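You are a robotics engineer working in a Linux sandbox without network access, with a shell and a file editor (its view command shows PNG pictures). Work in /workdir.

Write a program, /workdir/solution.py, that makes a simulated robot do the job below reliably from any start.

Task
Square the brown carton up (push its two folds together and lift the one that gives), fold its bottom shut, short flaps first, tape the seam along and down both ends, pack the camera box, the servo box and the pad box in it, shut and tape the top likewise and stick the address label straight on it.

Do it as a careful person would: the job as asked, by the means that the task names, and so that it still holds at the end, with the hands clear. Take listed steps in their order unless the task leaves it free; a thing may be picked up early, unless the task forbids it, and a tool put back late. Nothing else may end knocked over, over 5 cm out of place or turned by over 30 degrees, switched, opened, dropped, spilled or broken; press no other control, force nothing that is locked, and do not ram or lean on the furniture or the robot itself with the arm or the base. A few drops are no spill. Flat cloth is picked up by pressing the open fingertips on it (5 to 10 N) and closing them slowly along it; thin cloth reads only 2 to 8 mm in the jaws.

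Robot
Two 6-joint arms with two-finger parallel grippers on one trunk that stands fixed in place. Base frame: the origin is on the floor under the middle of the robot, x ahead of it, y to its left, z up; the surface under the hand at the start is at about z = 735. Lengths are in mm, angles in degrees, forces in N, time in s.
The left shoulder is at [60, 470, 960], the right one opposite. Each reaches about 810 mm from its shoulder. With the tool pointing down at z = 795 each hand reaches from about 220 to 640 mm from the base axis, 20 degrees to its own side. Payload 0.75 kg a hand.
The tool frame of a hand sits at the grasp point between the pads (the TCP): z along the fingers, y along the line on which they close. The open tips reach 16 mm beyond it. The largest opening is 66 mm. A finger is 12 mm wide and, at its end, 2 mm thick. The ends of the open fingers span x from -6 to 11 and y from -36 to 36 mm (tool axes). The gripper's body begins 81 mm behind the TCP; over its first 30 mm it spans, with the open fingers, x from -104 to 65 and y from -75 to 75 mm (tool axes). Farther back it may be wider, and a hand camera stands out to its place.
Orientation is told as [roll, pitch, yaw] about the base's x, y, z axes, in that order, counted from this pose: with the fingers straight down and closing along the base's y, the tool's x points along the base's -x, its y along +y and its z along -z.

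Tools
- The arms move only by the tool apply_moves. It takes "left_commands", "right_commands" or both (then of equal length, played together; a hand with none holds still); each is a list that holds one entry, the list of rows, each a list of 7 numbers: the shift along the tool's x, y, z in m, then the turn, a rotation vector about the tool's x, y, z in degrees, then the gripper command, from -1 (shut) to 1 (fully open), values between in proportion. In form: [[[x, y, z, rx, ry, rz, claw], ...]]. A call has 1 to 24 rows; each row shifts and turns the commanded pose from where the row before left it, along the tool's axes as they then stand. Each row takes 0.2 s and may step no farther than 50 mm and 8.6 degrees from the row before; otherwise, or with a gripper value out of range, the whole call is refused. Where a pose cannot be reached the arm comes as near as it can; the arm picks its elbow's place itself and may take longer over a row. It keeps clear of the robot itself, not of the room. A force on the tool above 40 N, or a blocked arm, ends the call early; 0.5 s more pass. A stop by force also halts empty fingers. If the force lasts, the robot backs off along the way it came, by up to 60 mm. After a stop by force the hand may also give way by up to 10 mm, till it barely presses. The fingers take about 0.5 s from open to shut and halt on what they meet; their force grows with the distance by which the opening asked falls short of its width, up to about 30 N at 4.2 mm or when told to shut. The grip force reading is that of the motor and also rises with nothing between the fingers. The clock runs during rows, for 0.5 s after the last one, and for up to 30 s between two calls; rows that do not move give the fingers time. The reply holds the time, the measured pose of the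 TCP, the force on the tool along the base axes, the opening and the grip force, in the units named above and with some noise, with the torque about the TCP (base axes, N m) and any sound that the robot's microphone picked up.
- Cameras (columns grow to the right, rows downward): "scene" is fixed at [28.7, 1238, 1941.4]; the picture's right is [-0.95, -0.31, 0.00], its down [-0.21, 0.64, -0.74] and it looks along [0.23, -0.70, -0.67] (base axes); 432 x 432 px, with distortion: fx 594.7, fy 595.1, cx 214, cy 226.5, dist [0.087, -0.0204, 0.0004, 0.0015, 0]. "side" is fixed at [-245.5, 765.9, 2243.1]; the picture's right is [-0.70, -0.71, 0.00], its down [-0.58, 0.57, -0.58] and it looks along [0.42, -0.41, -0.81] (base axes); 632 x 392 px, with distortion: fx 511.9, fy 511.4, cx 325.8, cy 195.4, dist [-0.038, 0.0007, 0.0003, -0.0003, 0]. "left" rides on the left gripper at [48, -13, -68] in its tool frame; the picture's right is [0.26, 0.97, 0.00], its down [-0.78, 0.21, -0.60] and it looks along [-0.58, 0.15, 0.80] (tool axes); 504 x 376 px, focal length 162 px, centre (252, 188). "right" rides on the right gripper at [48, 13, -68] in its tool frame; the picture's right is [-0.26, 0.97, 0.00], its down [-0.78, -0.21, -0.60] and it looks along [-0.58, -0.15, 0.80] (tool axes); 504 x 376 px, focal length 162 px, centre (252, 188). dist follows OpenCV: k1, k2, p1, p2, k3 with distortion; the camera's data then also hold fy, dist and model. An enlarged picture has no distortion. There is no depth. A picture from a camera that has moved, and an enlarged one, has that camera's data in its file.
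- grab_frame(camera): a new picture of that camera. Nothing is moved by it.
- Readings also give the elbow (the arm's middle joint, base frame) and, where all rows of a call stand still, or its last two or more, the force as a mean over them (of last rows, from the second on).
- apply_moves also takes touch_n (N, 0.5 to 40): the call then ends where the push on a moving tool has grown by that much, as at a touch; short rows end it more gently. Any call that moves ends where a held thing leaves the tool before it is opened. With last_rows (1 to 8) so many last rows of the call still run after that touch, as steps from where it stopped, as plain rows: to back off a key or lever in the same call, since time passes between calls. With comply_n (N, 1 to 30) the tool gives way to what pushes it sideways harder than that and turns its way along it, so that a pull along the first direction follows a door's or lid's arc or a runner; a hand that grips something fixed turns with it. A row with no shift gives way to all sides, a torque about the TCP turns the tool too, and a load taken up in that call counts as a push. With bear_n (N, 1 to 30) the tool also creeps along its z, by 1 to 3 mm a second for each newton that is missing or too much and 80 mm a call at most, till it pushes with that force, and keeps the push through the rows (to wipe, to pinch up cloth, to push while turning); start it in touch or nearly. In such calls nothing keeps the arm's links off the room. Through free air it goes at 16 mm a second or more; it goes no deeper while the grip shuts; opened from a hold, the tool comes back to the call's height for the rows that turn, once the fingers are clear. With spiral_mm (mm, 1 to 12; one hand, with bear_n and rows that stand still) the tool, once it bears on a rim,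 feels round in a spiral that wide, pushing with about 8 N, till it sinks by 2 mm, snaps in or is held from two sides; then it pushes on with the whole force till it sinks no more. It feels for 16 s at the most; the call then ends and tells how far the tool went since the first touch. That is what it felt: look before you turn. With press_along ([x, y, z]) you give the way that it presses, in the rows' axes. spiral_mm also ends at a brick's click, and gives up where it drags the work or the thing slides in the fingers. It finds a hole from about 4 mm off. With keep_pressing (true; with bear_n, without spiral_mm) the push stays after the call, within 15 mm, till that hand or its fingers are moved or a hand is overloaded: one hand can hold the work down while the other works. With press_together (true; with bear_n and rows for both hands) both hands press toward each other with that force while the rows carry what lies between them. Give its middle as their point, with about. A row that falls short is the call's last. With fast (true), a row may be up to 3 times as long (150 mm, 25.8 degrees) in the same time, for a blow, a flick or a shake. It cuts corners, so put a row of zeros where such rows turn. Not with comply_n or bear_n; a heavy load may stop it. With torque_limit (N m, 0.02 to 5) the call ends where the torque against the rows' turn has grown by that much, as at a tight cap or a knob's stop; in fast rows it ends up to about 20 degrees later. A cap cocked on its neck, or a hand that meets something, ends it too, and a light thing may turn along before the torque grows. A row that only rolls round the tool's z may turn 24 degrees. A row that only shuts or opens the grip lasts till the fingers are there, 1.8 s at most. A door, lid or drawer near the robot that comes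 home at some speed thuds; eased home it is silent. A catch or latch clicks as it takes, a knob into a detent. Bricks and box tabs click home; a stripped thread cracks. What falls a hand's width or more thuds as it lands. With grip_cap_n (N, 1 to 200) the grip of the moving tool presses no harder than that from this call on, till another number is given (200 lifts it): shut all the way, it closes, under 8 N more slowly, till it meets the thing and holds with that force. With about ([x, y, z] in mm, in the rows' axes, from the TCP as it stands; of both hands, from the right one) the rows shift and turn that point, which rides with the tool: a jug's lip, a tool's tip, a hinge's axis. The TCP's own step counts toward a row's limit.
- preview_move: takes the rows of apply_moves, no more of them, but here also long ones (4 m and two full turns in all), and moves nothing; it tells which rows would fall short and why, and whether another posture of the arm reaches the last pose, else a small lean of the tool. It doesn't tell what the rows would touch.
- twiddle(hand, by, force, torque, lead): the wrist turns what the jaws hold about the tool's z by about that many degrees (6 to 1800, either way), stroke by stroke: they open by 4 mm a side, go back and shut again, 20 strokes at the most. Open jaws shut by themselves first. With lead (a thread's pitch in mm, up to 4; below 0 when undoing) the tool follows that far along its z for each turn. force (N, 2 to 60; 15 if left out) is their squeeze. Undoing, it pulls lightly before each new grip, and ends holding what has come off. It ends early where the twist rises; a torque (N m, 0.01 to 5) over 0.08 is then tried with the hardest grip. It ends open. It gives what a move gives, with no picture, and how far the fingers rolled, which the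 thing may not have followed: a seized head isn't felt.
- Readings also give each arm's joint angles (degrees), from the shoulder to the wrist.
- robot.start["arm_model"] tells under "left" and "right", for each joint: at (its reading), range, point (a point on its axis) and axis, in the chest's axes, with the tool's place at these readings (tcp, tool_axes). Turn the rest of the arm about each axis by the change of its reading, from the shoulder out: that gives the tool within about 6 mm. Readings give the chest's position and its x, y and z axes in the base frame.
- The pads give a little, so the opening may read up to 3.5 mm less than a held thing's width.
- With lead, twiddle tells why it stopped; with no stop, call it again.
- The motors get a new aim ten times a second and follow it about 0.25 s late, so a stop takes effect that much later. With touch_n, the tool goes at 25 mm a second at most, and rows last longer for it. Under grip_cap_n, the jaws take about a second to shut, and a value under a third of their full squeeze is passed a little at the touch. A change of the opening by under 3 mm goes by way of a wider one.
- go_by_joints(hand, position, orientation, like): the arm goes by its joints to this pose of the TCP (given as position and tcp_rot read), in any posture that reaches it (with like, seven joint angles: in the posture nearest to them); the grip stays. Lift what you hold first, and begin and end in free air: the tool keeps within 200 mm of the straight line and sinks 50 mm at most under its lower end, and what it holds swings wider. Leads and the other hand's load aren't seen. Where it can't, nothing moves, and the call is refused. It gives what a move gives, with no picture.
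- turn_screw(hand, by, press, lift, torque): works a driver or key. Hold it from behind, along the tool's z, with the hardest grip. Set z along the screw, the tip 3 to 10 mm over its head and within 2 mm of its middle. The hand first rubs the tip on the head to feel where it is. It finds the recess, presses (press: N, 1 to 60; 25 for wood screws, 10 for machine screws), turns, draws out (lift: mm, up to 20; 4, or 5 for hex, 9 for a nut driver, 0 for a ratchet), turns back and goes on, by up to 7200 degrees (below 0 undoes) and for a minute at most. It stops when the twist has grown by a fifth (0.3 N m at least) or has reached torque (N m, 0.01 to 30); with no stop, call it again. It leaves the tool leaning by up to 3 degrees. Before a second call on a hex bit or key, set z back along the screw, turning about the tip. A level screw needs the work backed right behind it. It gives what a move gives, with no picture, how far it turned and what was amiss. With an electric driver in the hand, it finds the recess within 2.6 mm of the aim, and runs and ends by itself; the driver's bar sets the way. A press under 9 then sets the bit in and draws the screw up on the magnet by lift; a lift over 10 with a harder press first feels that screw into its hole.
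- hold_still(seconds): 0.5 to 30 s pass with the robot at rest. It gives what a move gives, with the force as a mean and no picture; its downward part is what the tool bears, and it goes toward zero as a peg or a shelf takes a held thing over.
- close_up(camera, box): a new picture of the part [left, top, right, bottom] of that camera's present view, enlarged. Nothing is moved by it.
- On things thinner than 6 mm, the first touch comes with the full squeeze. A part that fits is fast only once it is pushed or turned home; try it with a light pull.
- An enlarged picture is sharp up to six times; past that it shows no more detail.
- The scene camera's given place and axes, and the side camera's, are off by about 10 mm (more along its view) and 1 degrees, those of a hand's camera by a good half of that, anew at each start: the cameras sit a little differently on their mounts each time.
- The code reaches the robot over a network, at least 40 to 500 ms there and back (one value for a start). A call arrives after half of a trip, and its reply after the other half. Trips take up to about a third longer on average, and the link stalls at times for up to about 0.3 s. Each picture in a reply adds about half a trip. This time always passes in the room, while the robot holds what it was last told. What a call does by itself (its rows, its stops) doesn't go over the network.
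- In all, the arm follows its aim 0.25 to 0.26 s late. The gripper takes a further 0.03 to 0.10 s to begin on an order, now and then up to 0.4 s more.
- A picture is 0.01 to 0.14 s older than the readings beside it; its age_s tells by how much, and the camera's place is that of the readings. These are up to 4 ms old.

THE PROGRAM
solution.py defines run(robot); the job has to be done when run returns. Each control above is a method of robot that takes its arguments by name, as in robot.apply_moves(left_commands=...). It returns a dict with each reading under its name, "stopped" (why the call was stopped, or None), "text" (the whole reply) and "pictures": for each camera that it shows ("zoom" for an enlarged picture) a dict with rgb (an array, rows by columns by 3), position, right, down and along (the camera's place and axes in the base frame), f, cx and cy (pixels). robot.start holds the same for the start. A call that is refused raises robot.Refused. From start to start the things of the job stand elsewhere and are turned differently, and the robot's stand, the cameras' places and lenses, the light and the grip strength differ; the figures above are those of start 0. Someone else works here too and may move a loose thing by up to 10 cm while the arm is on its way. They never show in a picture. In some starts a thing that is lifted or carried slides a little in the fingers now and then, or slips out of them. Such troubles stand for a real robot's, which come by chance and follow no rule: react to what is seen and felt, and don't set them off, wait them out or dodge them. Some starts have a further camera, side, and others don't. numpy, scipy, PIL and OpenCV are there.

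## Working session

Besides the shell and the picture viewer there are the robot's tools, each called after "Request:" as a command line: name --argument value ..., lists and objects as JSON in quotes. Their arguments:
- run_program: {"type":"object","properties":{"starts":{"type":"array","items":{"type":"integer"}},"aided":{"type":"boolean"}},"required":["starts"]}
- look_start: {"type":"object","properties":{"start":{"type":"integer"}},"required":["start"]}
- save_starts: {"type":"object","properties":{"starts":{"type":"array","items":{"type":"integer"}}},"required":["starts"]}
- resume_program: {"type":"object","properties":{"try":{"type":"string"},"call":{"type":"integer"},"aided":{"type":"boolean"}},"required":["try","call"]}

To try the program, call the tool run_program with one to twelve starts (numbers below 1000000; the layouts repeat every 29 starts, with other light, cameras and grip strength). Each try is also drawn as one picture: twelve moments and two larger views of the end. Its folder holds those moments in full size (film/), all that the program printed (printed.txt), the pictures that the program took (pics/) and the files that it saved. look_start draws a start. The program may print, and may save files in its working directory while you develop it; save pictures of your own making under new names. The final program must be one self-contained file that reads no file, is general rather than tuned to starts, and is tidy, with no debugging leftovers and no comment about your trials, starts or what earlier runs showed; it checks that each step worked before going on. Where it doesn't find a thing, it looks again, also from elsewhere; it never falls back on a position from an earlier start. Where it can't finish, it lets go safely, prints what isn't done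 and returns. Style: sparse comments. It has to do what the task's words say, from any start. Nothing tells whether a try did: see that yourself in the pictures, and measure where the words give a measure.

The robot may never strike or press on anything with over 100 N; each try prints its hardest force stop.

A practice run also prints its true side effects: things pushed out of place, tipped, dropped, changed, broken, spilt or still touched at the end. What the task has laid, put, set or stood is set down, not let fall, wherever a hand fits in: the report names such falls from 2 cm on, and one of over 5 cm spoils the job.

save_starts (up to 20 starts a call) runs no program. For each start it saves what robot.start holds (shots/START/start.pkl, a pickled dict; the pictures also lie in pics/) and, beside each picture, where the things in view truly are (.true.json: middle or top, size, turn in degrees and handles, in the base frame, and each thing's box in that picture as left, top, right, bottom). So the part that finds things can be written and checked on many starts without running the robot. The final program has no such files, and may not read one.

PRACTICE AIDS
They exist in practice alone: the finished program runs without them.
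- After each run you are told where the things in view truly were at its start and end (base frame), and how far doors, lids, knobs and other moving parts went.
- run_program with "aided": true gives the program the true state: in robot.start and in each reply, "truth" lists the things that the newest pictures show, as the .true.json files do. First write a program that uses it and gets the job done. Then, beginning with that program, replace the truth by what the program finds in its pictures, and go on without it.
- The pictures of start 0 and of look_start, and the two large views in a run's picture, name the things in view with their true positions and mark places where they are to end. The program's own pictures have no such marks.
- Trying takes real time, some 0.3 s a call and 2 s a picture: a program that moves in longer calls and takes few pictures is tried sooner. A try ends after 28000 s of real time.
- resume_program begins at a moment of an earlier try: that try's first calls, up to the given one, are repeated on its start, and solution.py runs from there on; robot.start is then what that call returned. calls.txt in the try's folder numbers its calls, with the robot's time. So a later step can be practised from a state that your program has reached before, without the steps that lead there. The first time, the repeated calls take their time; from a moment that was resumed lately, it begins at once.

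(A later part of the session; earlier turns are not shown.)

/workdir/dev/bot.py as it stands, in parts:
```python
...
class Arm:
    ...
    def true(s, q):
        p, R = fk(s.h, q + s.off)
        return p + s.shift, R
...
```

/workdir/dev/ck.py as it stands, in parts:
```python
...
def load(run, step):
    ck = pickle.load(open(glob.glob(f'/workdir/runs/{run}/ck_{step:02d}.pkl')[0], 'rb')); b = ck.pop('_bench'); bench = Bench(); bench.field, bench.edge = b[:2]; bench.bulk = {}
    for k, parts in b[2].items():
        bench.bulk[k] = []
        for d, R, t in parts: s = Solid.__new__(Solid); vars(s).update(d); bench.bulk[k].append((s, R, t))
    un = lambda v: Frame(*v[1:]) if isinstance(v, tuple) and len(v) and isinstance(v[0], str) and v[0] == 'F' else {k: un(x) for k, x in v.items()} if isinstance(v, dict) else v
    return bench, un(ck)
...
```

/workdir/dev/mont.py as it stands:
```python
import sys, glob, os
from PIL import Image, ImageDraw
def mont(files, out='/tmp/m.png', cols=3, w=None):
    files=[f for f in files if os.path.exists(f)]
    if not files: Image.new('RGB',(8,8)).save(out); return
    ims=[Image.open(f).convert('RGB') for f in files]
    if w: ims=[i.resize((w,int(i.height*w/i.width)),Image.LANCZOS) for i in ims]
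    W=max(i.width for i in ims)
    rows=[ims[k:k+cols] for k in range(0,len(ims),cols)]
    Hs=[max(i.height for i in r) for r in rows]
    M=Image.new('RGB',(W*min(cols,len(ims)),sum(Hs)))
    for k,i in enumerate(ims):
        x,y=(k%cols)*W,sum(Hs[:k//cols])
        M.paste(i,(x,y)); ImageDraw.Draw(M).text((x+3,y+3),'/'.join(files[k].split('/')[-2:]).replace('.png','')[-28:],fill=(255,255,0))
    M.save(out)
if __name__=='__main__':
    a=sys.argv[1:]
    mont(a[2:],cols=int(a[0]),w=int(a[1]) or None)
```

```bash
cd /workdir && ls runs/103_start1/pics | grep -c png; awk '{print $4}' runs/103_start1/calls.txt | sort | uniq -c; W=200 dev/L 103_start15 2 3 a | grep -v "^     fit" | sed -n 1,140p | cut -c1-170
```

```text
282
    289 apply_moves
    128 close_up
    145 go_by_joints
    150 grab_frame
      7 hold_still
## 103_start15/log.txt
===== 2 lay the carton ready, call 80, 82s, cpu 6
   plan_flat  (430 135 -80.0)
   plan_box pad box (497 362 129.3)
   plan_box servo box (322 389 49.9)
  . 81 89s a  l [ 340  340 1020] e[-1.8  4.   1.1] r0.7 F[2 0 1] o25.9   
  . 82 91s g  l [364 259 852] e[-0.4  0.5  0.9] r0.1 F[ 1 -1  2] o25.9   
   find servo box (362 265 49.8) TRUE [364.0, 265.0, 755.0] 50.0 tilt 0
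  . 86 92s a  l [364 259 800] e[-2.3 -0.2  1.6] r0.1 F[1 0 1] o25.9   
  . 87 94s a  l [364 259 791] e[-2.9  0.3  0. ] r0.5 F[0 0 9] o26.3   
  . 88 96s a  l [324 382 791] e[-1.1 -1.6  1. ] r0.4 F[ 2 -2 -1] o26.2   
  . 89 98s a  l [324 382 862] e[1.4 0.5 0.9] r0.1 F[-1  0 -3] o26.1   
  . 90 100s a  l [324 382 862] e[2.1 0.1 1.7] r0.1 F[ 0  0 -3] o66.1   
   find servo box (322 387 66.3) TRUE [324.0, 387.0, 755.0] 66.0 tilt 0
   plan_box servo box (322 387 66.3)
   plan_box camera box (589 290 90.4)
  . 94 102s a  l [324 382 862] e[2.5 0.1 2.5] r0.2 F[ 2 -1 -3] o25.9   
  . 95 105s g  l [583 229 846] e[ 0.1  1.1 -0.2] r0.2 F[-6  3  1] o25.9   
   find camera box (583 236 90.8) TRUE [585.0, 235.0, 752.0] 91.0 tilt 0
  . 99 106s a  l [583 229 794] e[-1.8  1.8 -0.2] r0.4 F[0 0 2] o25.9   
  . 100 107s a  l [583 229 785] e[-1.8  1.9 -0.9] r0.3 F[-4  2 10] o25.9   
  . 101 109s a  l [588 284 785] e[-0.7 -0.  -0.5] r0.1 F[ 7 -3  1] o26.1   
  . 102 111s a  l [588 284 856] e[ 1.6  1.6 -0.3] r0.4 F[-1  0 -2] o26.0   
  . 103 113s a  l [588 284 856] e[1.6 1.3 1.4] r0.3 F[ 3 -2 -2] o66.0   
   find camera box (589 289 96.0) TRUE [591.0, 289.0, 752.0] 96.0 tilt 0
   plan_box camera box (589 289 96.0)
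  . 107 115s a  l [588 284 856] e[3.  1.  4.8] r0.5 F[ 0 -1 -2] o0.0   
  . 108 116s g  l [442 114 831] e[ 0.2 -0.3  0.2] r0.1 F[ 4 -4 -1] o0.0   
  . 109 118s a  r [ 340 -340 1020] e[-3.8 -4.8 -0.2] r0.8 F[0 0 0] o0.0   
  . 110 120s g  r [ 436 -136  835] e[-1.   0.2 -0.7] r0.2 F[-3 -4  1] o0.0   
   find carton (441 55 -91.4) TRUE [442.0, 54.0, 737.0] -91.0 tilt 0 lW=2
  . 114 121s a  l [442 114 773] e[-1.8  0.2 -2.2] r0.4 F[1 0 2] o0.0 r [ 436 -136  777] e[-1.2  0.6 -0. ] r0.6 F[1 1 1] o0.0   
  . 115 122s a  l [442 114 760] e[-1.7  0.2 -1.2] r0.5 F[-1  2 12] o0.0 r [ 436 -136  764] e[-1.6  0.2  0.1] r0.7 F[ 0 -1 11] o0.0   
  . 116 125s a  l [419 194 760] e[-0.4 -3.   1.7] r0.5 F[ 3 -4  3] o0.0 r [463 -52 764] e[ 0.2 -4.3 -0.8] r0.3 F[-5 -8 10] o0.0   
  . 117 127s a  l [419 194 841] e[2.3 0.7 0.3] r0.3 F[-1  0 -2] o0.0 r [463 -52 845] e[-0.8  1.4  1.7] r0.4 F[-1 -1 -2] o0.0   
  . 118 128s g  l [ 330  320 1040] e[-0.2 -0.2 -0. ] r0.3 F[4 0 1] o0.0   
  . 119 130s a  l [ 330  320 1040] e[-1.   0.1  1. ] r0.3 F[3 0 0] o65.5   
  . 120 132s g  r [ 330 -320 1040] e[-0.1  0.1  1.4] r0.3 F[4 1 0] o0.0   
  . 121 134s a  r [ 330 -320 1040] e[-1.5  0.   1.6] r0.3 F[4 0 0] o66.0   
   find carton (432 132 -80.4) TRUE [434.0, 132.0, 737.0] -80.0 tilt 0 lW=2
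   plan_flat  (432 132 -80.4)
   plan_box servo box (322 387 66.3)
   plan_box pad box (497 362 129.3)
   plan_box camera box (589 289 96.0)
===== 3 square the carton, call 124, 134s, cpu 9
   plan_flat  (432 132 -80.4)
   plan_box servo box (322 387 66.3)
   plan_box pad box (497 362 129.3)
   plan_box camera box (589 289 96.0)
  . 125 138s a  l [ 330  320 1040] e[-2.   0.1  0.9] r0.3 F[3 0 0] o0.0   
  . 126 140s g  l [412 265 806] e[0.8 0.  0.8] r0.2 F[-4  2  1] o0.0   
  . 127 142s a  r [ 330 -320 1040] e[-2.1 -0.3  1.1] r0.3 F[2 0 0] o0.0   
  . 128 143s g  r [ 481 -155  808] e[-0.7 -0.1 -0.7] r0.1 F[-4 -3  2] o0.0   
   find carton (433 132 -80.4) TRUE [434.0, 132.0, 737.0] -80.0 tilt 0 lW=2
  . 132 145s a  l [412 265 761] e[-0.5  0.2 -1. ] r0.4 F[-2  1  1] o0.0 r [ 481 -155  763] e[-1.1  0.2 -0.7] r0.1 F[-4 -3  2] o0.0   
  . 133 150s a  l [416 241 751] e[3.3 6.9 0.3] r0.8 F[-6 12  6] o0.0 r [ 474 -115  806] e[ 10.7 -14.3   1.8] r1.4 F[  1 -10  -1] o0.0   
  . 138 154s a  l [412 265 806] e[-1.2  1.2  0.7] r0.3 F[ 0  0 -4] o0.0 r [ 481 -155  808] e[-0.9 -2.1  0.8] r0.2 F[-1  0 -3] o0.0   
  . 139 156s g  l [ 330  320 1040] e[-0.1  0.1 -0. ] r0.1 F[ 4 -1  1] o0.0   
  . 140 158s a  l [ 330  320 1040] e[-1.   0.2  0.1] r0.3 F[ 3 -1 -1] o65.3   
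  . 141 159s g  r [ 330 -320 1040] e[ 0.1 -0.3  1.1] r0.4 F[4 1 1] o0.0   
  . 142 161s a  r [ 330 -320 1040] e[-2.  -0.4  1.1] r0.3 F[2 1 0] o65.4   
   find carton (435 132 -79.8) TRUE [436.0, 133.0, 737.0] -80.0 tilt 0 lW=2
   plan_flat  (435 132 -79.8)
   plan_box servo box (322 387 66.3)
   plan_box pad box (497 362 129.3)
   plan_box camera box (589 289 96.0)
  . 146 164s a  l [ 330  320 1040] e[-1.7  0.1  0.3] r0.3 F[3 0 0] o0.1   
  . 147 166s g  l [413 265 806] e[0.9 0.6 0.9] r0.2 F[-3  2  1] o0.1   
  . 148 168s a  r [ 330 -320 1040] e[-2.6 -0.4  1.6] r0.5 F[1 0 0] o0.0   
  . 149 170s g  r [ 486 -154  808] e[-0.8 -0.  -1. ] r0.2 F[-4 -2  2] o0.0   
   find carton (436 132 -79.8) TRUE [436.0, 133.0, 737.0] -80.0 tilt 0 lW=2
  . 153 172s a  l [413 265 761] e[-1.  -0.3  0.5] r0.2 F[0 0 2] o0.1 r [ 486 -154  763] e[-0.6  0.9 -1.6] r0.3 F[-5 -3  2] o0.0   
  . 154 177s a  l [418 241 751] e[ 2.7  6.6 -2.2] r0.3 F[-5 10  4] o0.1 r [ 479 -115  806] e[ 10.1 -15.3  -0.3] r1.4 F[  2 -10  -2] o0.0   
  . 159 180s a  l [413 265 806] e[ 0.3  1.4 -0.6] r0.5 F[ 0  0 -2] o0.1 r [ 486 -154  808] e[-1.7 -1.7  0.5] r0.2 F[ 0  1 -2] o0.0   
  . 160 182s g  l [ 330  320 1040] e[-0.2 -0.3 -0.2] r0.2 F[4 0 1] o0.1   
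  . 161 184s a  l [ 330  320 1040] e[-0.8  0.2  0.3] r0.2 F[ 3 -2  0] o65.8   
  . 162 186s g  r [ 330 -320 1040] e[-0.2  0.3  1. ] r0.3 F[4 1 1] o0.0   
  . 163 188s a  r [ 330 -320 1040] e[-1.3 -0.2  1. ] r0.4 F[3 1 0] o66.0   
   find carton (434 131 -80.1) TRUE [436.0, 131.0, 737.0] -80.0 tilt 0 lW=2
   plan_flat  (434 131 -80.1)
   plan_box servo box (322 387 66.3)
   plan_box pad box (497 362 129.3)
   plan_box camera box (589 289 96.0)
  . 167 190s a  l [ 330  320 1040] e[-1.8  0.4  0.2] r0.3 F[ 4 -1  0] o0.1   
  . 168 192s g  l [414 264 806] e[1. 0. 1.] r0.3 F[-4  2  1] o0.1   
  . 169 194s a  r [ 330 -320 1040] e[-2.6 -0.5  1.3] r0.4 F[ 0  1 -1] o0.1   
  . 170 196s g  r [ 484 -156  808] e[-0.4 -0.5 -1.1] r0.3 F[-5 -3  0] o0.1   
   find carton (435 131 -80.1) TRUE [436.0, 131.0, 737.0] -80.0 tilt 0 lW=2
  . 174 198s a  l [414 264 761] e[-2.5 -0.6 -0.6] r0.3 F[-3  1  2] o0.1 r [ 484 -156  763] e[-0.2  1.1 -1.9] r0.3 F[-4 -2  2] o0.1   
  . 175 202s a  l [418 239 751] e[5.1 5.6 0.4] r0.6 F[-6 11  6] o0.1 r [ 478 -117  806] e[  9.5 -16.3   1.1] r1.5 F[  1 -10  -1] o0.1   
  . 180 206s a  l [414 264 806] e[ 1.5  0.5 -1. ] r0.3 F[ 0 -1 -3] o0.1 r [ 484 -156  808] e[-1.8 -2.7 -0.6] r0.6 F[-1  0 -3] o0.1   
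  . 181 208s g  l [ 330  320 1040] e[ 0.2  0.1 -0.1] r0.3 F[ 4 -2  1] o0.1   
  . 182 210s a  l [ 330  320 1040] e[0.  0.1 0.2] r0.3 F[ 0 -1  0] o65.8   
  . 183 212s g  r [ 330 -320 1040] e[ 0.  -0.3  0.9] r0.3 F[4 0 0] o0.1   
  . 184 214s a  r [ 330 -320 1040] e[-1.  -0.1  1.5] r0.4 F[3 0 0] o65.7   
   find carton (437 129 -80.0) TRUE [438.0, 130.0, 737.0] -80.0 tilt 0 lW=2
   plan_flat  (430 135 -80.0)
   plan_box servo box (322 387 66.3)
   plan_box pad box (497 362 129.3)
   plan_box camera box (589 289 96.0)
  . 188 217s a  r [ 330 -320 1040] e[-1.7 -0.1  1.1] r0.5 F[4 0 2] o0.0   
  . 189 219s g  r [ 489 -151  806] e[-1.1 -0.2 -1.1] r0.3 F[-5 -3  2] o0.0   
  . 190 221s a  l [ 330  320 1040] e[0.2 0.1 0.6] r0.3 F[-1 -1  0] o0.1   
  . 191 223s g  l [412 268 808] e[ 0.5 -0.1  0.3] r0.4 F[-2  2  2] o0.1   
   find carton (437 129 -80.0) TRUE [438.0, 130.0, 737.0] -80.0 tilt 0 lW=2
  . 195 224s a  l [412 268 763] e[ 1.2 -0.7  2.2] r0.4 F[-2  1  2] o0.1 r [ 489 -151  761] e[-1.8  0.1 -1.7] r0.4 F[-3 -2  2] o0.0   
  . 196 229s a  l [419 228 806] e[ 3.5 11.7 -3.7] r1.1 F[-3 13 -2] o0.1 r [ 484 -127  751] e[ 5.8 -8.3 -1.8] r0.5 F[ -6 -11   5] o0.0   
  . 201 233s a  l [442  99 891] e[19.2  5.5 54.2] r6.6 F[-8 18 30] o0.1 r [ 487 -140  778] e[ 10.8 -14.9   0.4] r1.5 F[ 6 -8 -1] o0.0   
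   TROUBLE the left hand is held back ['square:1568', 'pry:1527', 'go:2173']
  . 202 235s a  l [439 118 952] e[ 2.9 -0.   3.6] r0.6 F[ 2  0 -1] o0.1   
  . 203 237s g  l [ 330  320 1040] e[ 0.3  0.3 -0.4] r0.3 F[ 4  0 -1] o0.1 HEARD thud  
  . 204 238s a  l [ 330  320 1040] e[-1.3  1.2 -0.5] r0.5 F[ 5 -1  1] o66.0   
  . 205 240s a  r [ 490 -157  842] e[ 0.9 -2.3  2.1] r0.5 F[ 5  2 -2] o0.0   
  . 206 242s g  r [ 330 -320 1040] e[-0.2 -0.2  0.4] r0.3 F[4 0 1] o0.0   
  . 207 244s a  r [ 330 -320 1040] e[-0.8 -0.8  0.6] r0.2 F[-1  0 -1] o65.8   
   lying (430 144 -78.0) 26.3 TRUE [431.0, 142.0, 737.0] -78.0 tilt 0 lW=26
  . 212 247s a  l [ 330  320 1040] e[-2.3  1.4 -0.6] r0.6 F[ 1 -1  0] o0.1   
  . 213 249s g  l [403 280 801] e[0.9 0.1 1.1] r0.1 F[-3  0  2] o0.1   
  . 214 250s a  r [ 330 -320 1040] e[-0.7 -0.8  0.9] r0.2 F[0 0 0] o39.8   
  . 215 252s g  r [ 488 -134  834] e[-0.9  0.2 -0.8] r0.5 F[-4 -2  2] o39.8   
   come_to (430 144 -78.0) [429.  142.4 -78.1] [0.25, 0.53, 0.75, 0.52]
  . 220 254s a  l [403 280 759] e[ 0.9 -0.6  1.7] r0.2 F[-1  0  2] o0.1 r [ 488 -134  814] e[-0.4  1.  -0.8] r0.2 F[-4 -2  2] o39.8   
  . 221 260s a  l [406 267 754] e[-1.4  8.7 -6.9] r1.5 F[ 0  8 -3] o0.1 r [453  30 890] e[ 10.1 -11.1  -9.1] r1.3 F[ -4 -14  14] o46.9   
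  . 222 261s a  l [406 268 754] e[-1.4  8.4 -7. ] r1.5 F[ 0  8 -2] o0.1 r [451  39 891] e[10.  -9.9 -6.8] r1.1 F[ -6 -13  14] o48.6   
  . 223 264s a  l [441 103 917] e[-42.3 225.9 -10.5] r13.0 F[1 0 2] o0.1  STOP stopped in row 10 (right hand): the held thing left the tool; the commanded pose is now the
   TROUBLE stopped in row 10 (right hand): the held thing left the tool; the commanded pose is now the measured one ['square:1570', 'bend_past_square:1550', 'go:2173']
  . 224 266s a  l [395 346 970] e[ 2.4  0.  -1.3] r0.8 F[ 0  0 -3] o0.1   
  . 225 267s g  l [ 330  320 1040] e[ 0.2 -0.1  0.1] r0.4 F[4 0 1] o0.1   
  . 226 268s a  l [ 330  320 1040] e[-2.1 -1.1  0.5] r0.5 F[4 0 1] o66.0   
  . 227 270s a  r [451  16 925] e[ 3.4 -3.2 18.1] r1.5 F[ 1  1 -2] o35.8   
  . 228 272s g  r [ 330 -320 1040] e[-0.1  0.1  1.4] r0.4 F[4 1 0] o35.8   
  . 229 274s a  r [ 330 -320 1040] e[-1.2 -0.   1.4] r0.4 F[2 0 0] o66.2   
  . 234 276s g  l [ 300  440 1020] e[-0.   0.  -0.6] r0.2 F[4 0 1] o66.0   
  . 235 278s g  r [ 300 -440 1020] e[-0.1 -0.   0.3] r0.1 F[ 3 -1  2] o66.2   
   TROUBLE in locate_lying the carton is not as it should be
  . 240 281s a  l [ 300  440 1020] e[0.2 0.1 0.2] r0.3 F[3 0 0] o0.0   
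  . 241 283s g  l [403 280 801] e[ 1.3 -0.2  1.2] r0.4 F[-3  2  3] o0.0   
  . 242 285s a  r [ 300 -440 1020] e[-0.6 -0.2  0.2] r0.2 F[1 2 3] o40.0   
  . 243 287s g  r [ 488 -134  834] e[-1.   0.3  0.1] r0.4 F[-4 -2  2] o40.0   
  . 248 290s g  l [ 330  320 1040] e[-0.1 -0.5 -0. ] r0.3 F[ 3 -1  0] o0.0   
```

```bash
cd /workdir && grep -n -A3 -E "^  \. (133|154|175|196) " runs/103_start15/log.txt | cut -c1-150; ls runs/103_start15/pics | sed -n '/^13[4-7]/p'; python3 dev/mont.py 4 480 runs/103_start15/pics/13[4-7]*.png runs/103_start15/pics/19[7-9]*.png runs/103_start15/pics/200*.png
```

```text
118:  . 133 150s a  l [416 241 751] e[3.3 6.9 0.3] r0.8 F[-6 12  6] o0.0 r [ 474 -115  806] e[ 10.7 -14.3   1.8] r1.4 F[  1 -10  -1] o0.0   
119-     fit [437.6 130.  -80.   21.5] [ 0 16 24 13]
120-  . 138 154s a  l [412 265 806] e[-1.2  1.2  0.7] r0.3 F[ 0  0 -4] o0.0 r [ 481 -155  808] e[-0.9 -2.1  0.8] r0.2 F[-1  0 -3] o0.0   
121-  . 139 156s g  l [ 330  320 1040] e[-0.1  0.1 -0. ] r0.1 F[ 4 -1  1] o0.0   
--
138:  . 154 177s a  l [418 241 751] e[ 2.7  6.6 -2.2] r0.3 F[-5 10  4] o0.1 r [ 479 -115  806] e[ 10.1 -15.3  -0.3] r1.4 F[  2 -10  -2] o0.0   
139-     fit [438.6 128.5 -79.4  20.8] [ 3 14 26 14]
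140-  . 159 180s a  l [413 265 806] e[ 0.3  1.4 -0.6] r0.5 F[ 0  0 -2] o0.1 r [ 486 -154  808] e[-1.7 -1.7  0.5] r0.2 F[ 0  1 -2] o0.0   
141-  . 160 182s g  l [ 330  320 1040] e[-0.2 -0.3 -0.2] r0.2 F[4 0 1] o0.1   
--
158:  . 175 202s a  l [418 239 751] e[5.1 5.6 0.4] r0.6 F[-6 11  6] o0.1 r [ 478 -117  806] e[  9.5 -16.3   1.1] r1.5 F[  1 -10  -1] o0.1   
159-     fit [440.3 126.1 -80.   21.3] [ 3 11 25 12]
160-  . 180 206s a  l [414 264 806] e[ 1.5  0.5 -1. ] r0.3 F[ 0 -1 -3] o0.1 r [ 484 -156  808] e[-1.8 -2.7 -0.6] r0.6 F[-1  0 -3] o0.1   
161-  . 181 208s g  l [ 330  320 1040] e[ 0.2  0.1 -0.1] r0.3 F[ 4 -2  1] o0.1   
--
178:  . 196 229s a  l [419 228 806] e[ 3.5 11.7 -3.7] r1.1 F[-3 13 -2] o0.1 r [ 484 -127  751] e[ 5.8 -8.3 -1.8] r0.5 F[ -6 -11   5] o0.0   
179-     fit [467.9 -18.2 100.9  19.3] [13 13 46 50]
180-  . 201 233s a  l [442  99 891] e[19.2  5.5 54.2] r6.6 F[-8 18 30] o0.1 r [ 487 -140  778] e[ 10.8 -14.9   0.4] r1.5 F[ 6 -8 -1] o0.0   
181-   TROUBLE the left hand is held back ['square:1568', 'pry:1527', 'go:2173']
```

View /tmp/m.png

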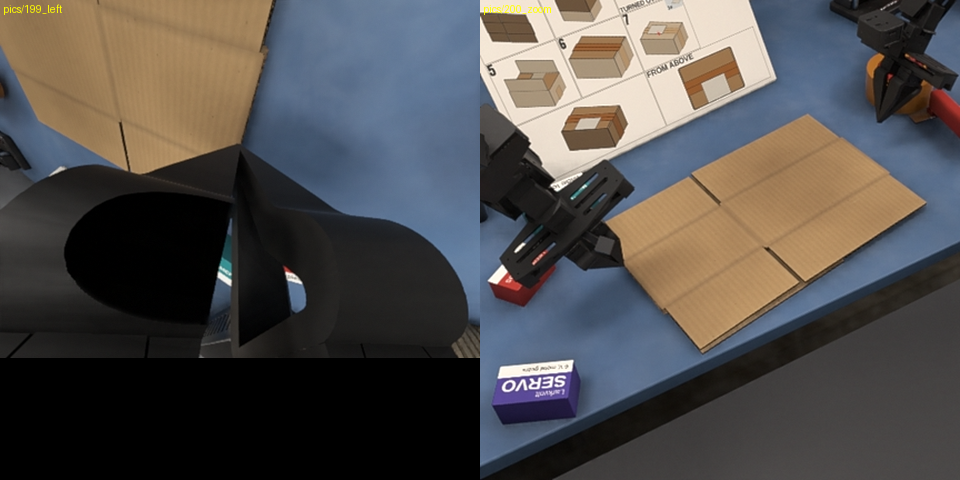

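```bash
cd /workdir && ls runs/103_start15/pics | grep png | tr '\n' ' ' | cut -c500-1500; sed -n '133,140p;196,203p' runs/103_start15/calls.txt
```

```text
8_right.png 090_zoom.png 091_zoom.png 092_left.png 093_right.png 094_zoom.png 095_zoom.png 099_left.png 100_zoom.png 101_zoom.png 108_left.png 109_zoom.png 110_zoom.png 114_left.png 115_zoom.png 116_zoom.png 123_left.png 124_zoom.png 125_zoom.png 131_left.png 132_zoom.png 133_zoom.png 144_left.png 145_zoom.png 146_zoom.png 152_left.png 153_zoom.png 154_zoom.png 158_left.png 159_right.png 160_zoom.png 161_zoom.png 168_left.png 169_zoom.png 170_zoom.png 176_left.png 177_zoom.png 178_zoom.png 182_left.png 183_right.png 184_zoom.png 185_zoom.png 192_left.png 193_zoom.png 194_zoom.png 199_left.png 200_zoom.png 201_zoom.png 205_left.png 206_right.png 207_zoom.png 208_zoom.png 215_left.png 216_zoom.png 217_zoom.png 223_left.png 224_zoom.png 225_zoom.png 228_left.png 229_right.png 230_zoom.png 231_zoom.png 240_left.png 241_right.png 242_zoom.png 243_zoom.png 249_left.png 250_right.png 251_zoom.png 252_zoom.png 264_left.png 265_right.png 266_zoom.png 267_zoom.png 271_left.png 272_right.png 273_z
133 150.2 s apply_moves
134 150.3 s grab_frame
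135 150.5 s grab_frame
136 150.6 s close_up
137 150.8 s close_up
138 154.1 s apply_moves
139 155.7 s go_by_joints
140 157.5 s apply_moves
196 229.3 s apply_moves
197 229.4 s grab_frame
198 229.5 s grab_frame
199 229.7 s close_up
200 229.8 s close_up
201 233.3 s apply_moves
202 235.0 s apply_moves
203 236.8 s go_by_joints
```

```bash
cd /workdir && P=runs/103_start15/pics; python3 dev/mont.py 4 480 $P/158_left.png $P/159_right.png $P/160_zoom.png $P/161_zoom.png $P/228_left.png $P/229_right.png $P/230_zoom.png $P/231_zoom.png; python3 -c "
import json
for t in json.load(open('$P/160_zoom.true.json')) if True else []:
    print({k:v for k,v in t.items() if k!='box'})" 2>&1 | cut -c1-200 | head
```

```text
Traceback (most recent call last):
  File "<string>", line 3, in <module>
    for t in json.load(open('runs/103_start15/pics/160_zoom.true.json')) if True else []:
                       ~~~~^^^^^^^^^^^^^^^^^^^^^^^^^^^^^^^^^^^^^^^^^^^^
FileNotFoundError: [Errno 2] No such file or directory: 'runs/103_start15/pics/160_zoom.true.json'
```

View /tmp/m.png

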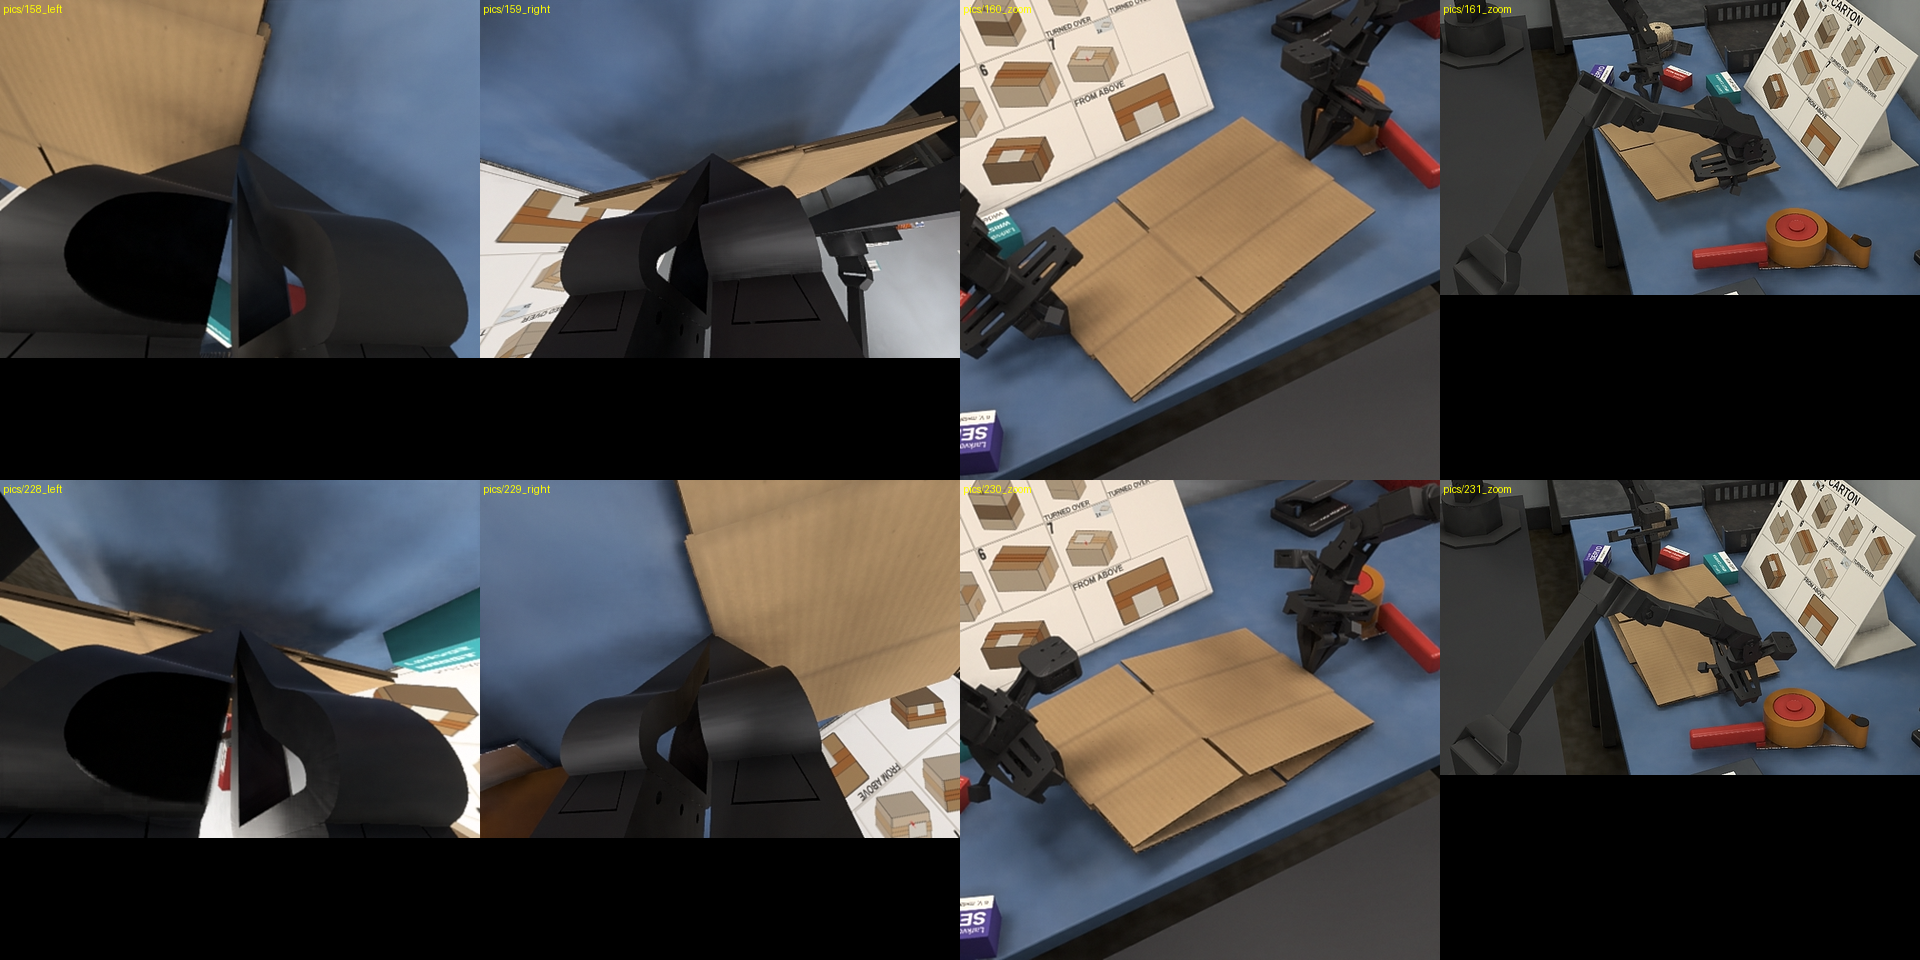

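```bash
cd /workdir && for s in 1 5 9 13 12; do echo "== $s"; W=200 dev/L 103_start$s 3 3 a | grep -v "^     fit" | grep -E "lying|TROUBLE| l .* r \[|STOP" | cut -c1-175; done; for s in 6 8 10; do echo "== 093 $s"; W=200 dev/L 093_start$s 3 3 a | grep -v "^     fit" | grep -E "lying|TROUBLE| l .* r \[|STOP" | cut -c1-175; done
```

```text
== 1
  . 168 230s a  l [398 379 761] e[-1.  -0.3 -0.1] r0.2 F[-2  0  3] o0.3 r [390 -47 763] e[-0.5  0.9  0.2] r0.3 F[-3 -3  2] o0.1   
  . 169 235s a  l [397 354 751] e[ 4.3  9.  -0.4] r1.0 F[-4 12  6] o0.3 r [390  -7 806] e[  9.8 -12.4  -5. ] r1.4 F[  0 -11  -1] o0.1   
  . 174 241s a  l [398 367 778] e[ 2.   1.8 -0.5] r0.5 F[-3  1  0] o0.3 r [392 124 891] e[ 4.9 -1.9  6.8] r0.9 F[-3 -7  4] o0.1   
  . 176 249s a  l [398 377 756] e[-0.8  0.2  0.3] r0.3 F[ 2  0 -3] o0.3 r [390   4 827] e[ 5.1  1.3 17. ] r1.5 F[2 1 2] o0.1   
  . 177 251s a  l [398 379 806] e[-0.1 -0.1  1.9] r0.4 F[ 0  0 -3] o0.3 r [390 -46 827] e[2.6 1.4 0.9] r0.3 F[ 4  4 -2] o0.1   
   lying (391 248 -90.5) 42.3 TRUE [392.0, 243.0, 737.0] -91.0 tilt 0 lW=42
  . 194 273s a  l [395 387 759] e[ 1.3  0.8 -1.3] r0.2 F[-3  0  2] o0.2 r [388 -12 855] e[-0.4  0.9  1.5] r0.3 F[-1 -2  2] o40.0   
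  . 195 279s a  l [395 373 753] e[2.  7.7 0.7] r1.3 F[-3  8  3] o0.2 r [389 113 888] e[ 5.2 -1.5 -1.7] r0.8 F[-3 -9 15] o30.6   
  . 196 281s a  l [395 374 754] e[ 1.8  6.1 -0.2] r0.9 F[-2  5  1] o0.2 r [390 141 891] e[ 4.1 -0.5 -2. ] r0.7 F[-3 -6 14] o36.9   
   lying (397 251 -89.3) 92.2 TRUE [398.0, 247.0, 737.0] -90.0 tilt 0 lW=92
== 5
  . 175 192s a  l [364 264 761] e[-1.  -0.3  0.1] r0.1 F[0 1 2] o0.0 r [ 398 -160  763] e[-0.9  1.4 -1. ] r0.3 F[-3 -2  2] o0.0   
  . 176 196s a  l [366 239 751] e[2.6 7.  0.3] r0.5 F[-5 14  8] o0.0 r [ 394 -120  806] e[  8.1 -11.1   0.3] r1.0 F[  1 -10  -2] o0.0   
  . 181 201s a  l [365 253 778] e[-0.5  0.7 -1.4] r0.5 F[ 2  0 -5] o0.0 r [383  10 891] e[ 2.8 -0.6  7.3] r0.8 F[-2 -5  5] o0.0   
  . 183 209s a  l [364 263 756] e[-0.3  0.1 -1.1] r0.1 F[ 4 -2 -4] o0.0 r [ 394 -110  827] e[-0.1 -1.1 -0.5] r0.1 F[0 1 2] o0.0   
  . 184 210s a  l [364 264 806] e[0.7 0.8 0.8] r0.3 F[ 0  1 -3] o0.0 r [ 398 -159  827] e[-0.8  0.2  0.8] r0.4 F[ 4  2 -2] o0.0   
   lying (370 138 -85.1) 34.2 TRUE [372.0, 137.0, 737.0] -85.0 tilt 0 lW=34
  . 201 229s a  l [360 276 759] e[-2.5  0.3 -0.7] r0.5 F[-2  1  1] o0.0 r [ 396 -134  835] e[0.3 1.  0.1] r0.3 F[-2 -1  2] o39.6   
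  . 202 236s a  l [361 263 754] e[-0.3  2.6 -1.4] r0.3 F[ 0  2 -1] o0.0 r [382  23 890] e[ 2.6 -1.8 -2.9] r0.3 F[-4 -8 14] o39.7   
  . 203 236s a  l [361 263 754] e[-0.5  2.4 -1.5] r0.3 F[ 1  2 -1] o0.0 r [381  31 891] e[ 2.6 -1.1 -2.4] r0.3 F[-3 -6 16] o39.8   
   lying (371 139 -84.3) 91.4 TRUE [374.0, 136.0, 737.0] -84.0 tilt 0 lW=92
== 9
  . 160 177s a  l [456 329 761] e[-0.8 -1.5  1.7] r0.4 F[-3  0  2] o0.1 r [460 -97 763] e[-0.3  1.1 -0.9] r0.3 F[-4 -2  1] o0.0   
  . 161 182s a  l [456 304 751] e[ 3.9  9.6 -1.7] r1.4 F[-4 11  4] o0.1 r [460 -57 806] e[ 10.5 -15.   -0.8] r1.5 F[  1 -10  -2] o0.0   
  . 166 185s a  l [456 329 806] e[-1.5  1.2  0.6] r0.7 F[ 0  1 -3] o0.1 r [460 -97 808] e[-0.2 -3.4 -0.2] r0.6 F[ 0  0 -2] o0.0   
  . 181 202s a  l [457 328 761] e[-1.3 -1.  -0.8] r0.5 F[-1  1  2] o0.0 r [459 -98 763] e[-0.2  1.3 -0.8] r0.6 F[-3 -2  2] o0.0   
  . 182 207s a  l [457 303 751] e[ 6.4  9.4 -1.8] r1.3 F[-5 10  4] o0.0 r [459 -58 806] e[ 11.6 -15.6  -1.7] r1.4 F[  1 -11  -2] o0.0   
  . 187 210s a  l [457 328 806] e[-0.4  2.7  0.6] r0.2 F[ 0  0 -2] o0.0 r [459 -98 808] e[ 0.3 -3.7 -1.1] r0.5 F[ 0  1 -2] o0.0   
  . 202 227s a  l [458 326 761] e[-1.3 -0.9 -0.2] r0.4 F[-2  0  2] o0.0 r [ 460 -100  763] e[-0.3  1.3 -0.4] r0.6 F[-3 -3  2] o0.1   
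  . 203 232s a  l [458 301 751] e[ 5.2  9.  -1.9] r1.0 F[-4 11  4] o0.0 r [459 -60 806] e[ 10.6 -15.8  -2.2] r1.7 F[  1 -12  -2] o0.1   
  . 208 235s a  l [458 326 806] e[0.4 2.  1.1] r0.4 F[-1  0 -3] o0.0 r [ 460 -100  808] e[-1.3 -2.3 -0.7] r0.7 F[ 0  0 -2] o0.1   
  . 223 252s a  l [456 330 763] e[ 0.9 -1.9  1.3] r0.4 F[-3 -1  2] o0.0 r [462 -95 761] e[-2.1 -0.1 -2.7] r0.7 F[-3 -2  1] o0.0   
  . 224 257s a  l [456 290 806] e[-0.7  0.3  0.2] r0.1 F[-1  1 -2] o0.0 r [462 -70 751] e[ 1.5 -1.   0.9] r0.1 F[-3 -3  2] o0.0   
  . 229 261s a  l [456 330 808] e[-0.5  1.2  1.4] r0.3 F[ 2  0 -3] o0.0 r [462 -95 806] e[ 1.7 -2.   1.4] r0.6 F[ 0  0 -3] o0.0   
  . 244 278s a  l [461 257 773] e[-1.7  0.2  1.1] r0.2 F[ 0 -1  2] o0.2 r [459   5 777] e[-1.3  0.1 -2.5] r0.4 F[-4 -4  2] o0.2   
  . 245 280s a  l [461 257 760] e[-1.8  0.5  0.2] r0.4 F[-3  0 16] o0.2 r [459   5 764] e[0.3 2.1 1.2] r0.6 F[-2 -4 10] o0.2   
  . 246 281s a  l [450 255 760] e[ 1.3 -0.3  0.5] r0.2 F[ 6 -2  1] o0.2 r [449   4 764] e[3.4 1.  1.6] r0.6 F[5 5 2] o0.2   
  . 247 283s a  l [450 255 841] e[-0.8  0.4  1.6] r0.3 F[ 0  0 -2] o0.2 r [449   4 845] e[-0.5  2.6  2.7] r0.3 F[ 2  0 -3] o0.2   
  . 262 300s a  l [456 329 761] e[ 0.4 -1.1  0.7] r0.6 F[-2  1  2] o0.2 r [452 -97 763] e[-0.3  0.5 -0.7] r0.4 F[-3 -2  1] o0.2   
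  . 263 305s a  l [456 304 751] e[ 4.   9.4 -1.6] r1.0 F[-4 12  2] o0.2 r [452 -57 806] e[  9.9 -13.8  -2.1] r1.4 F[  0 -11  -1] o0.2   
  . 268 309s a  l [456 318 778] e[-2.8  1.6 -2.6] r0.3 F[ 1  0 -1] o0.2 r [452  75 891] e[ 4.9 -0.3  9.1] r1.4 F[-2 -6  5] o0.2   
  . 270 317s a  l [456 328 756] e[-1.6  0.5  1.8] r0.1 F[ 5 -1 -3] o0.2 r [452 -46 827] e[ 2.3 -1.1  4. ] r0.5 F[1 0 2] o0.2   
  . 271 318s a  l [456 329 806] e[-1.1 -0.7  0.1] r0.3 F[-1  0 -2] o0.2 r [452 -96 827] e[ 2.7 -0.4  2. ] r0.3 F[ 5  4 -2] o0.2   
   lying (450 194 -89.6) 40.5 TRUE [441.0, 194.0, 737.0] -89.0 tilt 0 lW=41
  . 288 334s a  l [451 333 759] e[ 0.8 -0.8  0.6] r0.3 F[-3  1  1] o0.0 r [451 -69 850] e[0.2 0.7 0.4] r0.2 F[-3 -1  3] o39.9   
  . 289 340s a  l [451 320 754] e[-2.3  7.8 -4.2] r1.1 F[-2  6 -1] o0.0 r [450  80 890] e[ 5.5 -1.4  3.5] r1.2 F[-3 -6 15] o28.8   
  . 290 340s a  l [451 320 754] e[-2.4  7.3 -3.9] r1.0 F[-2  4  0] o0.0 r [450  87 891] e[ 5.1 -1.   1. ] r1.1 F[-2 -6 14] o37.3   
   lying (455 199 -86.2) 91.7 TRUE [446.0, 199.0, 737.0] -86.0 tilt 0 lW=92
== 13
  . 166 247s a  l [406 237 761] e[-1.8  0.1 -0.3] r0.2 F[-1  0  2] o0.0 r [ 393 -188  763] e[0.2 1.4 1. ] r0.4 F[-1 -2  2] o0.0   
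  . 167 252s a  l [405 212 751] e[5.5 7.  0.2] r0.6 F[-5 12  7] o0.0 r [ 394 -148  806] e[ 6.6 -9.8 -2.1] r0.7 F[ -2 -11  -1] o0.0   
  . 172 259s a  l [406 226 778] e[-0.1  2.3 -0.3] r0.3 F[ 3  1 -4] o0.0 r [397 -17 891] e[5.  0.8 9. ] r1.2 F[-1 -4  7] o0.0   
  . 174 268s a  l [406 236 756] e[-0.9  0.  -0.4] r0.3 F[ 3 -1 -3] o0.0 r [ 394 -138  827] e[ 0.5 -1.3 -0.8] r0.3 F[0 0 1] o0.0   
  . 175 269s a  l [406 237 806] e[ 1.8 -2.5  0.7] r0.5 F[ 0  0 -3] o0.0 r [ 393 -188  827] e[1.4 0.9 1.4] r0.1 F[ 2  2 -2] o0.0   
   lying (398 112 -91.3) 34.1 TRUE [398.0, 110.0, 737.0] -91.0 tilt 0 lW=33
  . 192 293s a  l [404 251 759] e[ 1.5 -2.1  1.8] r0.4 F[-1  1  2] o0.0 r [ 395 -161  835] e[-0.1  1.3  1.2] r0.3 F[-2  0  2] o40.0   
  . 193 300s a  l [404 238 754] e[-2.7  6.7 -5.2] r0.9 F[ 1  6 -2] o0.0 r [398  -3 890] e[ 3.2 -1.3 -0.8] r0.5 F[-3 -7 14] o38.1   
  . 194 301s a  l [404 238 754] e[-2.9  6.4 -5.3] r1.0 F[-1  4 -1] o0.0 r [398   5 891] e[ 3.4 -0.6  0.1] r0.5 F[-4 -6 14] o38.7   
   lying (404 111 -90.3) 90.9 TRUE [404.0, 108.0, 737.0] -90.0 tilt 0 lW=91
== 12
  . 132 143s a  l [374 264 761] e[-0.3 -0.4  0.1] r0.4 F[-2  1  2] o0.2 r [ 373 -161  763] e[-0.9  2.   1. ] r0.2 F[-3 -3  3] o0.3   
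  . 133 148s a  l [374 239 751] e[ 3.3  6.8 -1.2] r0.8 F[-6 14  9] o0.2 r [ 373 -121  806] e[  5.6 -11.8  -4.9] r1.2 F[  0 -12  -2] o0.3   
  . 138 152s a  l [374 253 778] e[-0.5  1.6 -0.8] r0.2 F[ 2  0 -4] o0.2 r [373  10 891] e[ 4.5 -0.1  8. ] r1.0 F[-2 -6  6] o0.3   
  . 140 159s a  l [374 263 756] e[-0.6 -0.3 -0.1] r0.4 F[ 3 -1 -3] o0.2 r [ 373 -111  827] e[ 0.6 -0.9  0.7] r0.3 F[1 1 2] o0.3   
  . 141 161s a  l [374 264 806] e[-0.2 -0.7  0.8] r0.3 F[-2  0 -4] o0.2 r [ 373 -161  827] e[-0.5  1.2 -0.2] r0.3 F[ 4  3 -2] o0.3   
   lying (373 141 -90.4) 35.3 TRUE [364.0, 144.0, 737.0] -89.0 tilt 0 lW=35
  . 158 178s a  l [376 280 759] e[ 0.2 -0.7 -0.6] r0.4 F[-3  1  2] o0.1 r [ 373 -131  838] e[0.  0.4 0.8] r0.3 F[-3 -1  3] o40.1   
  . 159 181s a  l [376 267 754] e[ 0.6 -3.2 -2.6] r18.1 F[-1  0  0] o0.1 r [375  26 890] e[  -1.2 -113.8  -68.1] r26.6 F[-1  0  1] o22.7  STOP stopped in row 7 (right hand): t
   TROUBLE stopped in row 7 (right hand): the held thing left the tool; the commanded pose is now the measured one ['square:1570', 'bend_past_square:1549', 'go:2173']
   lying (374 144 -90.3) 40.2 TRUE [365.0, 146.0, 737.0] -89.0 tilt 0 lW=40
  . 178 201s a  l [377 282 759] e[ 1.  -1.1  0. ] r0.4 F[-2  3  2] o0.0 r [ 375 -120  850] e[0.2 0.6 1. ] r0.2 F[-4 -2  2] o39.4   
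  . 179 207s a  l [377 269 754] e[-0.   5.4 -2.3] r0.8 F[1 4 0] o0.0 r [376  29 890] e[ 3.2 -2.  -0.8] r0.4 F[-1 -5 13] o37.6   
  . 180 208s a  l [377 270 754] e[-0.1  5.  -2.3] r0.8 F[ 2  4 -1] o0.0 r [376  37 891] e[ 3.  -1.2 -0.5] r0.7 F[-3 -6 14] o37.7   
   lying (378 148 -89.7) 91.4 TRUE [369.0, 150.0, 737.0] -89.0 tilt 0 lW=92
== 093 6
  . 148 233s a  l [465 323 761] e[-1.3 -0.6 -1.4] r0.5 F[-2  0  1] o0.0 r [ 470 -103  763] e[-0.2  0.7  0.2] r0.2 F[-4 -2  2] o0.0   
  . 149 238s a  l [466 298 751] e[ 4.1  8.8 -1.6] r0.9 F[-5 10  3] o0.0 r [469 -63 806] e[ 10.2 -16.5  -4.4] r1.6 F[  0 -11  -2] o0.0   
  . 154 245s a  l [465 311 778] e[-3.1  1.8 -1.9] r0.6 F[ 0  0 -1] o0.0 r [467  68 891] e[ 4.9 -1.3  9.8] r1.3 F[-5 -7  4] o0.0   
  . 156 253s a  l [465 321 756] e[0.9 0.4 2.6] r0.2 F[ 5 -1 -4] o0.0 r [469 -52 827] e[ 0.2 -0.8  1.7] r0.2 F[2 2 1] o0.0   
  . 157 255s a  l [465 323 806] e[0.1 0.  1.4] r0.4 F[-1  1 -2] o0.0 r [ 470 -102  827] e[ 1.1 -0.6  0.2] r0.2 F[ 6  4 -1] o0.0   
   lying (463 179 -88.5) 47.9 TRUE [460.0, 181.0, 737.0] -88.0 tilt 0 lW=48
  . 174 279s a  l [462 318 759] e[ 1.8 -0.9  1.2] r0.3 F[-2  1  2] o0.0 r [469 -71 867] e[1.  1.2 2.3] r0.3 F[-2 -1  1] o24.0   
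  . 175 285s a  l [462 305 754] e[-2.6  5.3 -4.3] r0.7 F[ 0  3 -1] o0.0 r [466  68 895] e[ 3.5 -2.   1.2] r1.1 F[-4 -5 14] o25.9   
   lying (464 182 -87.5) 91.9 TRUE [462.0, 183.0, 737.0] -87.0 tilt 0 lW=92
== 093 8
  . 182 228s a  l [461 308 761] e[-0.  -0.9 -0.6] r0.1 F[0 0 2] o0.0 r [ 448 -117  763] e[-0.2  1.3  0.1] r0.2 F[-4 -3  2] o0.1   
  . 183 233s a  l [460 283 751] e[ 5.4  8.3 -0.9] r1.2 F[-2 11  6] o0.0 r [449 -77 806] e[  9.1 -14.7  -3.8] r1.2 F[ -1 -12  -1] o0.1   
  . 188 238s a  l [461 297 778] e[-2.2  1.9 -1.2] r0.3 F[-1  1  0] o0.0 r [452  54 891] e[ 4.2 -2.7  9.2] r1.1 F[-4 -6  6] o0.1   
  . 190 246s a  l [461 307 756] e[ 0.5 -0.4  1. ] r0.4 F[ 3 -1 -4] o0.0 r [449 -66 827] e[ 2.9 -0.8  0.5] r0.3 F[0 2 2] o0.1   
  . 191 248s a  l [461 308 806] e[1.  0.3 1.3] r0.5 F[-1  1 -3] o0.0 r [ 448 -116  827] e[3.3 0.1 2. ] r0.2 F[ 5  3 -2] o0.1   
   lying (454 182 -91.4) 30.7 TRUE [448.0, 182.0, 737.0] -91.0 tilt 0 lW=31
  . 208 268s a  l [460 321 759] e[-0.2 -1.5  0.9] r0.4 F[-3  1  2] o0.1 r [447 -86 823] e[-0.1  1.4  0.2] r0.1 F[-3 -2  3] o24.2   
  . 209 274s a  l [460 308 754] e[-1.6  8.7 -4.5] r0.9 F[-1  5 -1] o0.1 r [451  71 895] e[ 5.1 -2.   0.5] r0.6 F[-4 -7 15] o25.6   
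   lying (461 178 -90.2) 91.2 TRUE [454.0, 177.0, 737.0] -90.0 tilt 0 lW=92
== 093 10
  . 169 211s a  l [426 324 761] e[-2.9 -0.4 -1. ] r0.4 F[-1  0  1] o0.0 r [ 409 -101  763] e[ 0.6  1.6 -0.1] r0.6 F[-1 -1  1] o0.0   
  . 170 216s a  l [425 299 751] e[ 5.6  7.3 -0.4] r0.9 F[-5 12  6] o0.0 r [410 -61 806] e[  6.9 -12.6  -3.6] r1.4 F[ -1 -11  -1] o0.0   
  . 175 221s a  l [425 313 778] e[-1.1  1.9 -0.9] r0.3 F[0 1 2] o0.0 r [415  70 891] e[ 5.  -0.7  8.5] r1.1 F[-3 -5  6] o0.0   
  . 177 229s a  l [426 323 756] e[ 2.5 -0.1  3.3] r0.5 F[ 3  0 -2] o0.0 r [411 -50 827] e[ 0.2 -1.  -0.9] r0.2 F[0 0 2] o0.0   
  . 178 230s a  l [426 324 806] e[ 1.7 -1.4  1.2] r0.4 F[ 0  0 -3] o0.0 r [ 409 -100  827] e[0.5 0.7 1.4] r0.3 F[ 4  3 -1] o0.0   
   lying (419 199 -92.3) 34.3 TRUE [419.0, 195.0, 737.0] -93.0 tilt 0 lW=33
  . 195 250s a  l [428 338 759] e[ 2.1 -1.5  1.1] r0.5 F[-2  0  2] o0.0 r [411 -67 833] e[-1.1  0.7 -0.1] r0.3 F[-3 -3  2] o23.9   
  . 196 255s a  l [427 325 754] e[-0.8  6.4 -3.4] r0.4 F[-3  5 -1] o0.0 r [417  88 895] e[ 2.8 -0.1 -0.7] r0.3 F[-3 -6 14] o25.6   
   lying (422 199 -91.2) 91.4 TRUE [422.0, 197.0, 737.0] -92.0 tilt 0 lW=92
```

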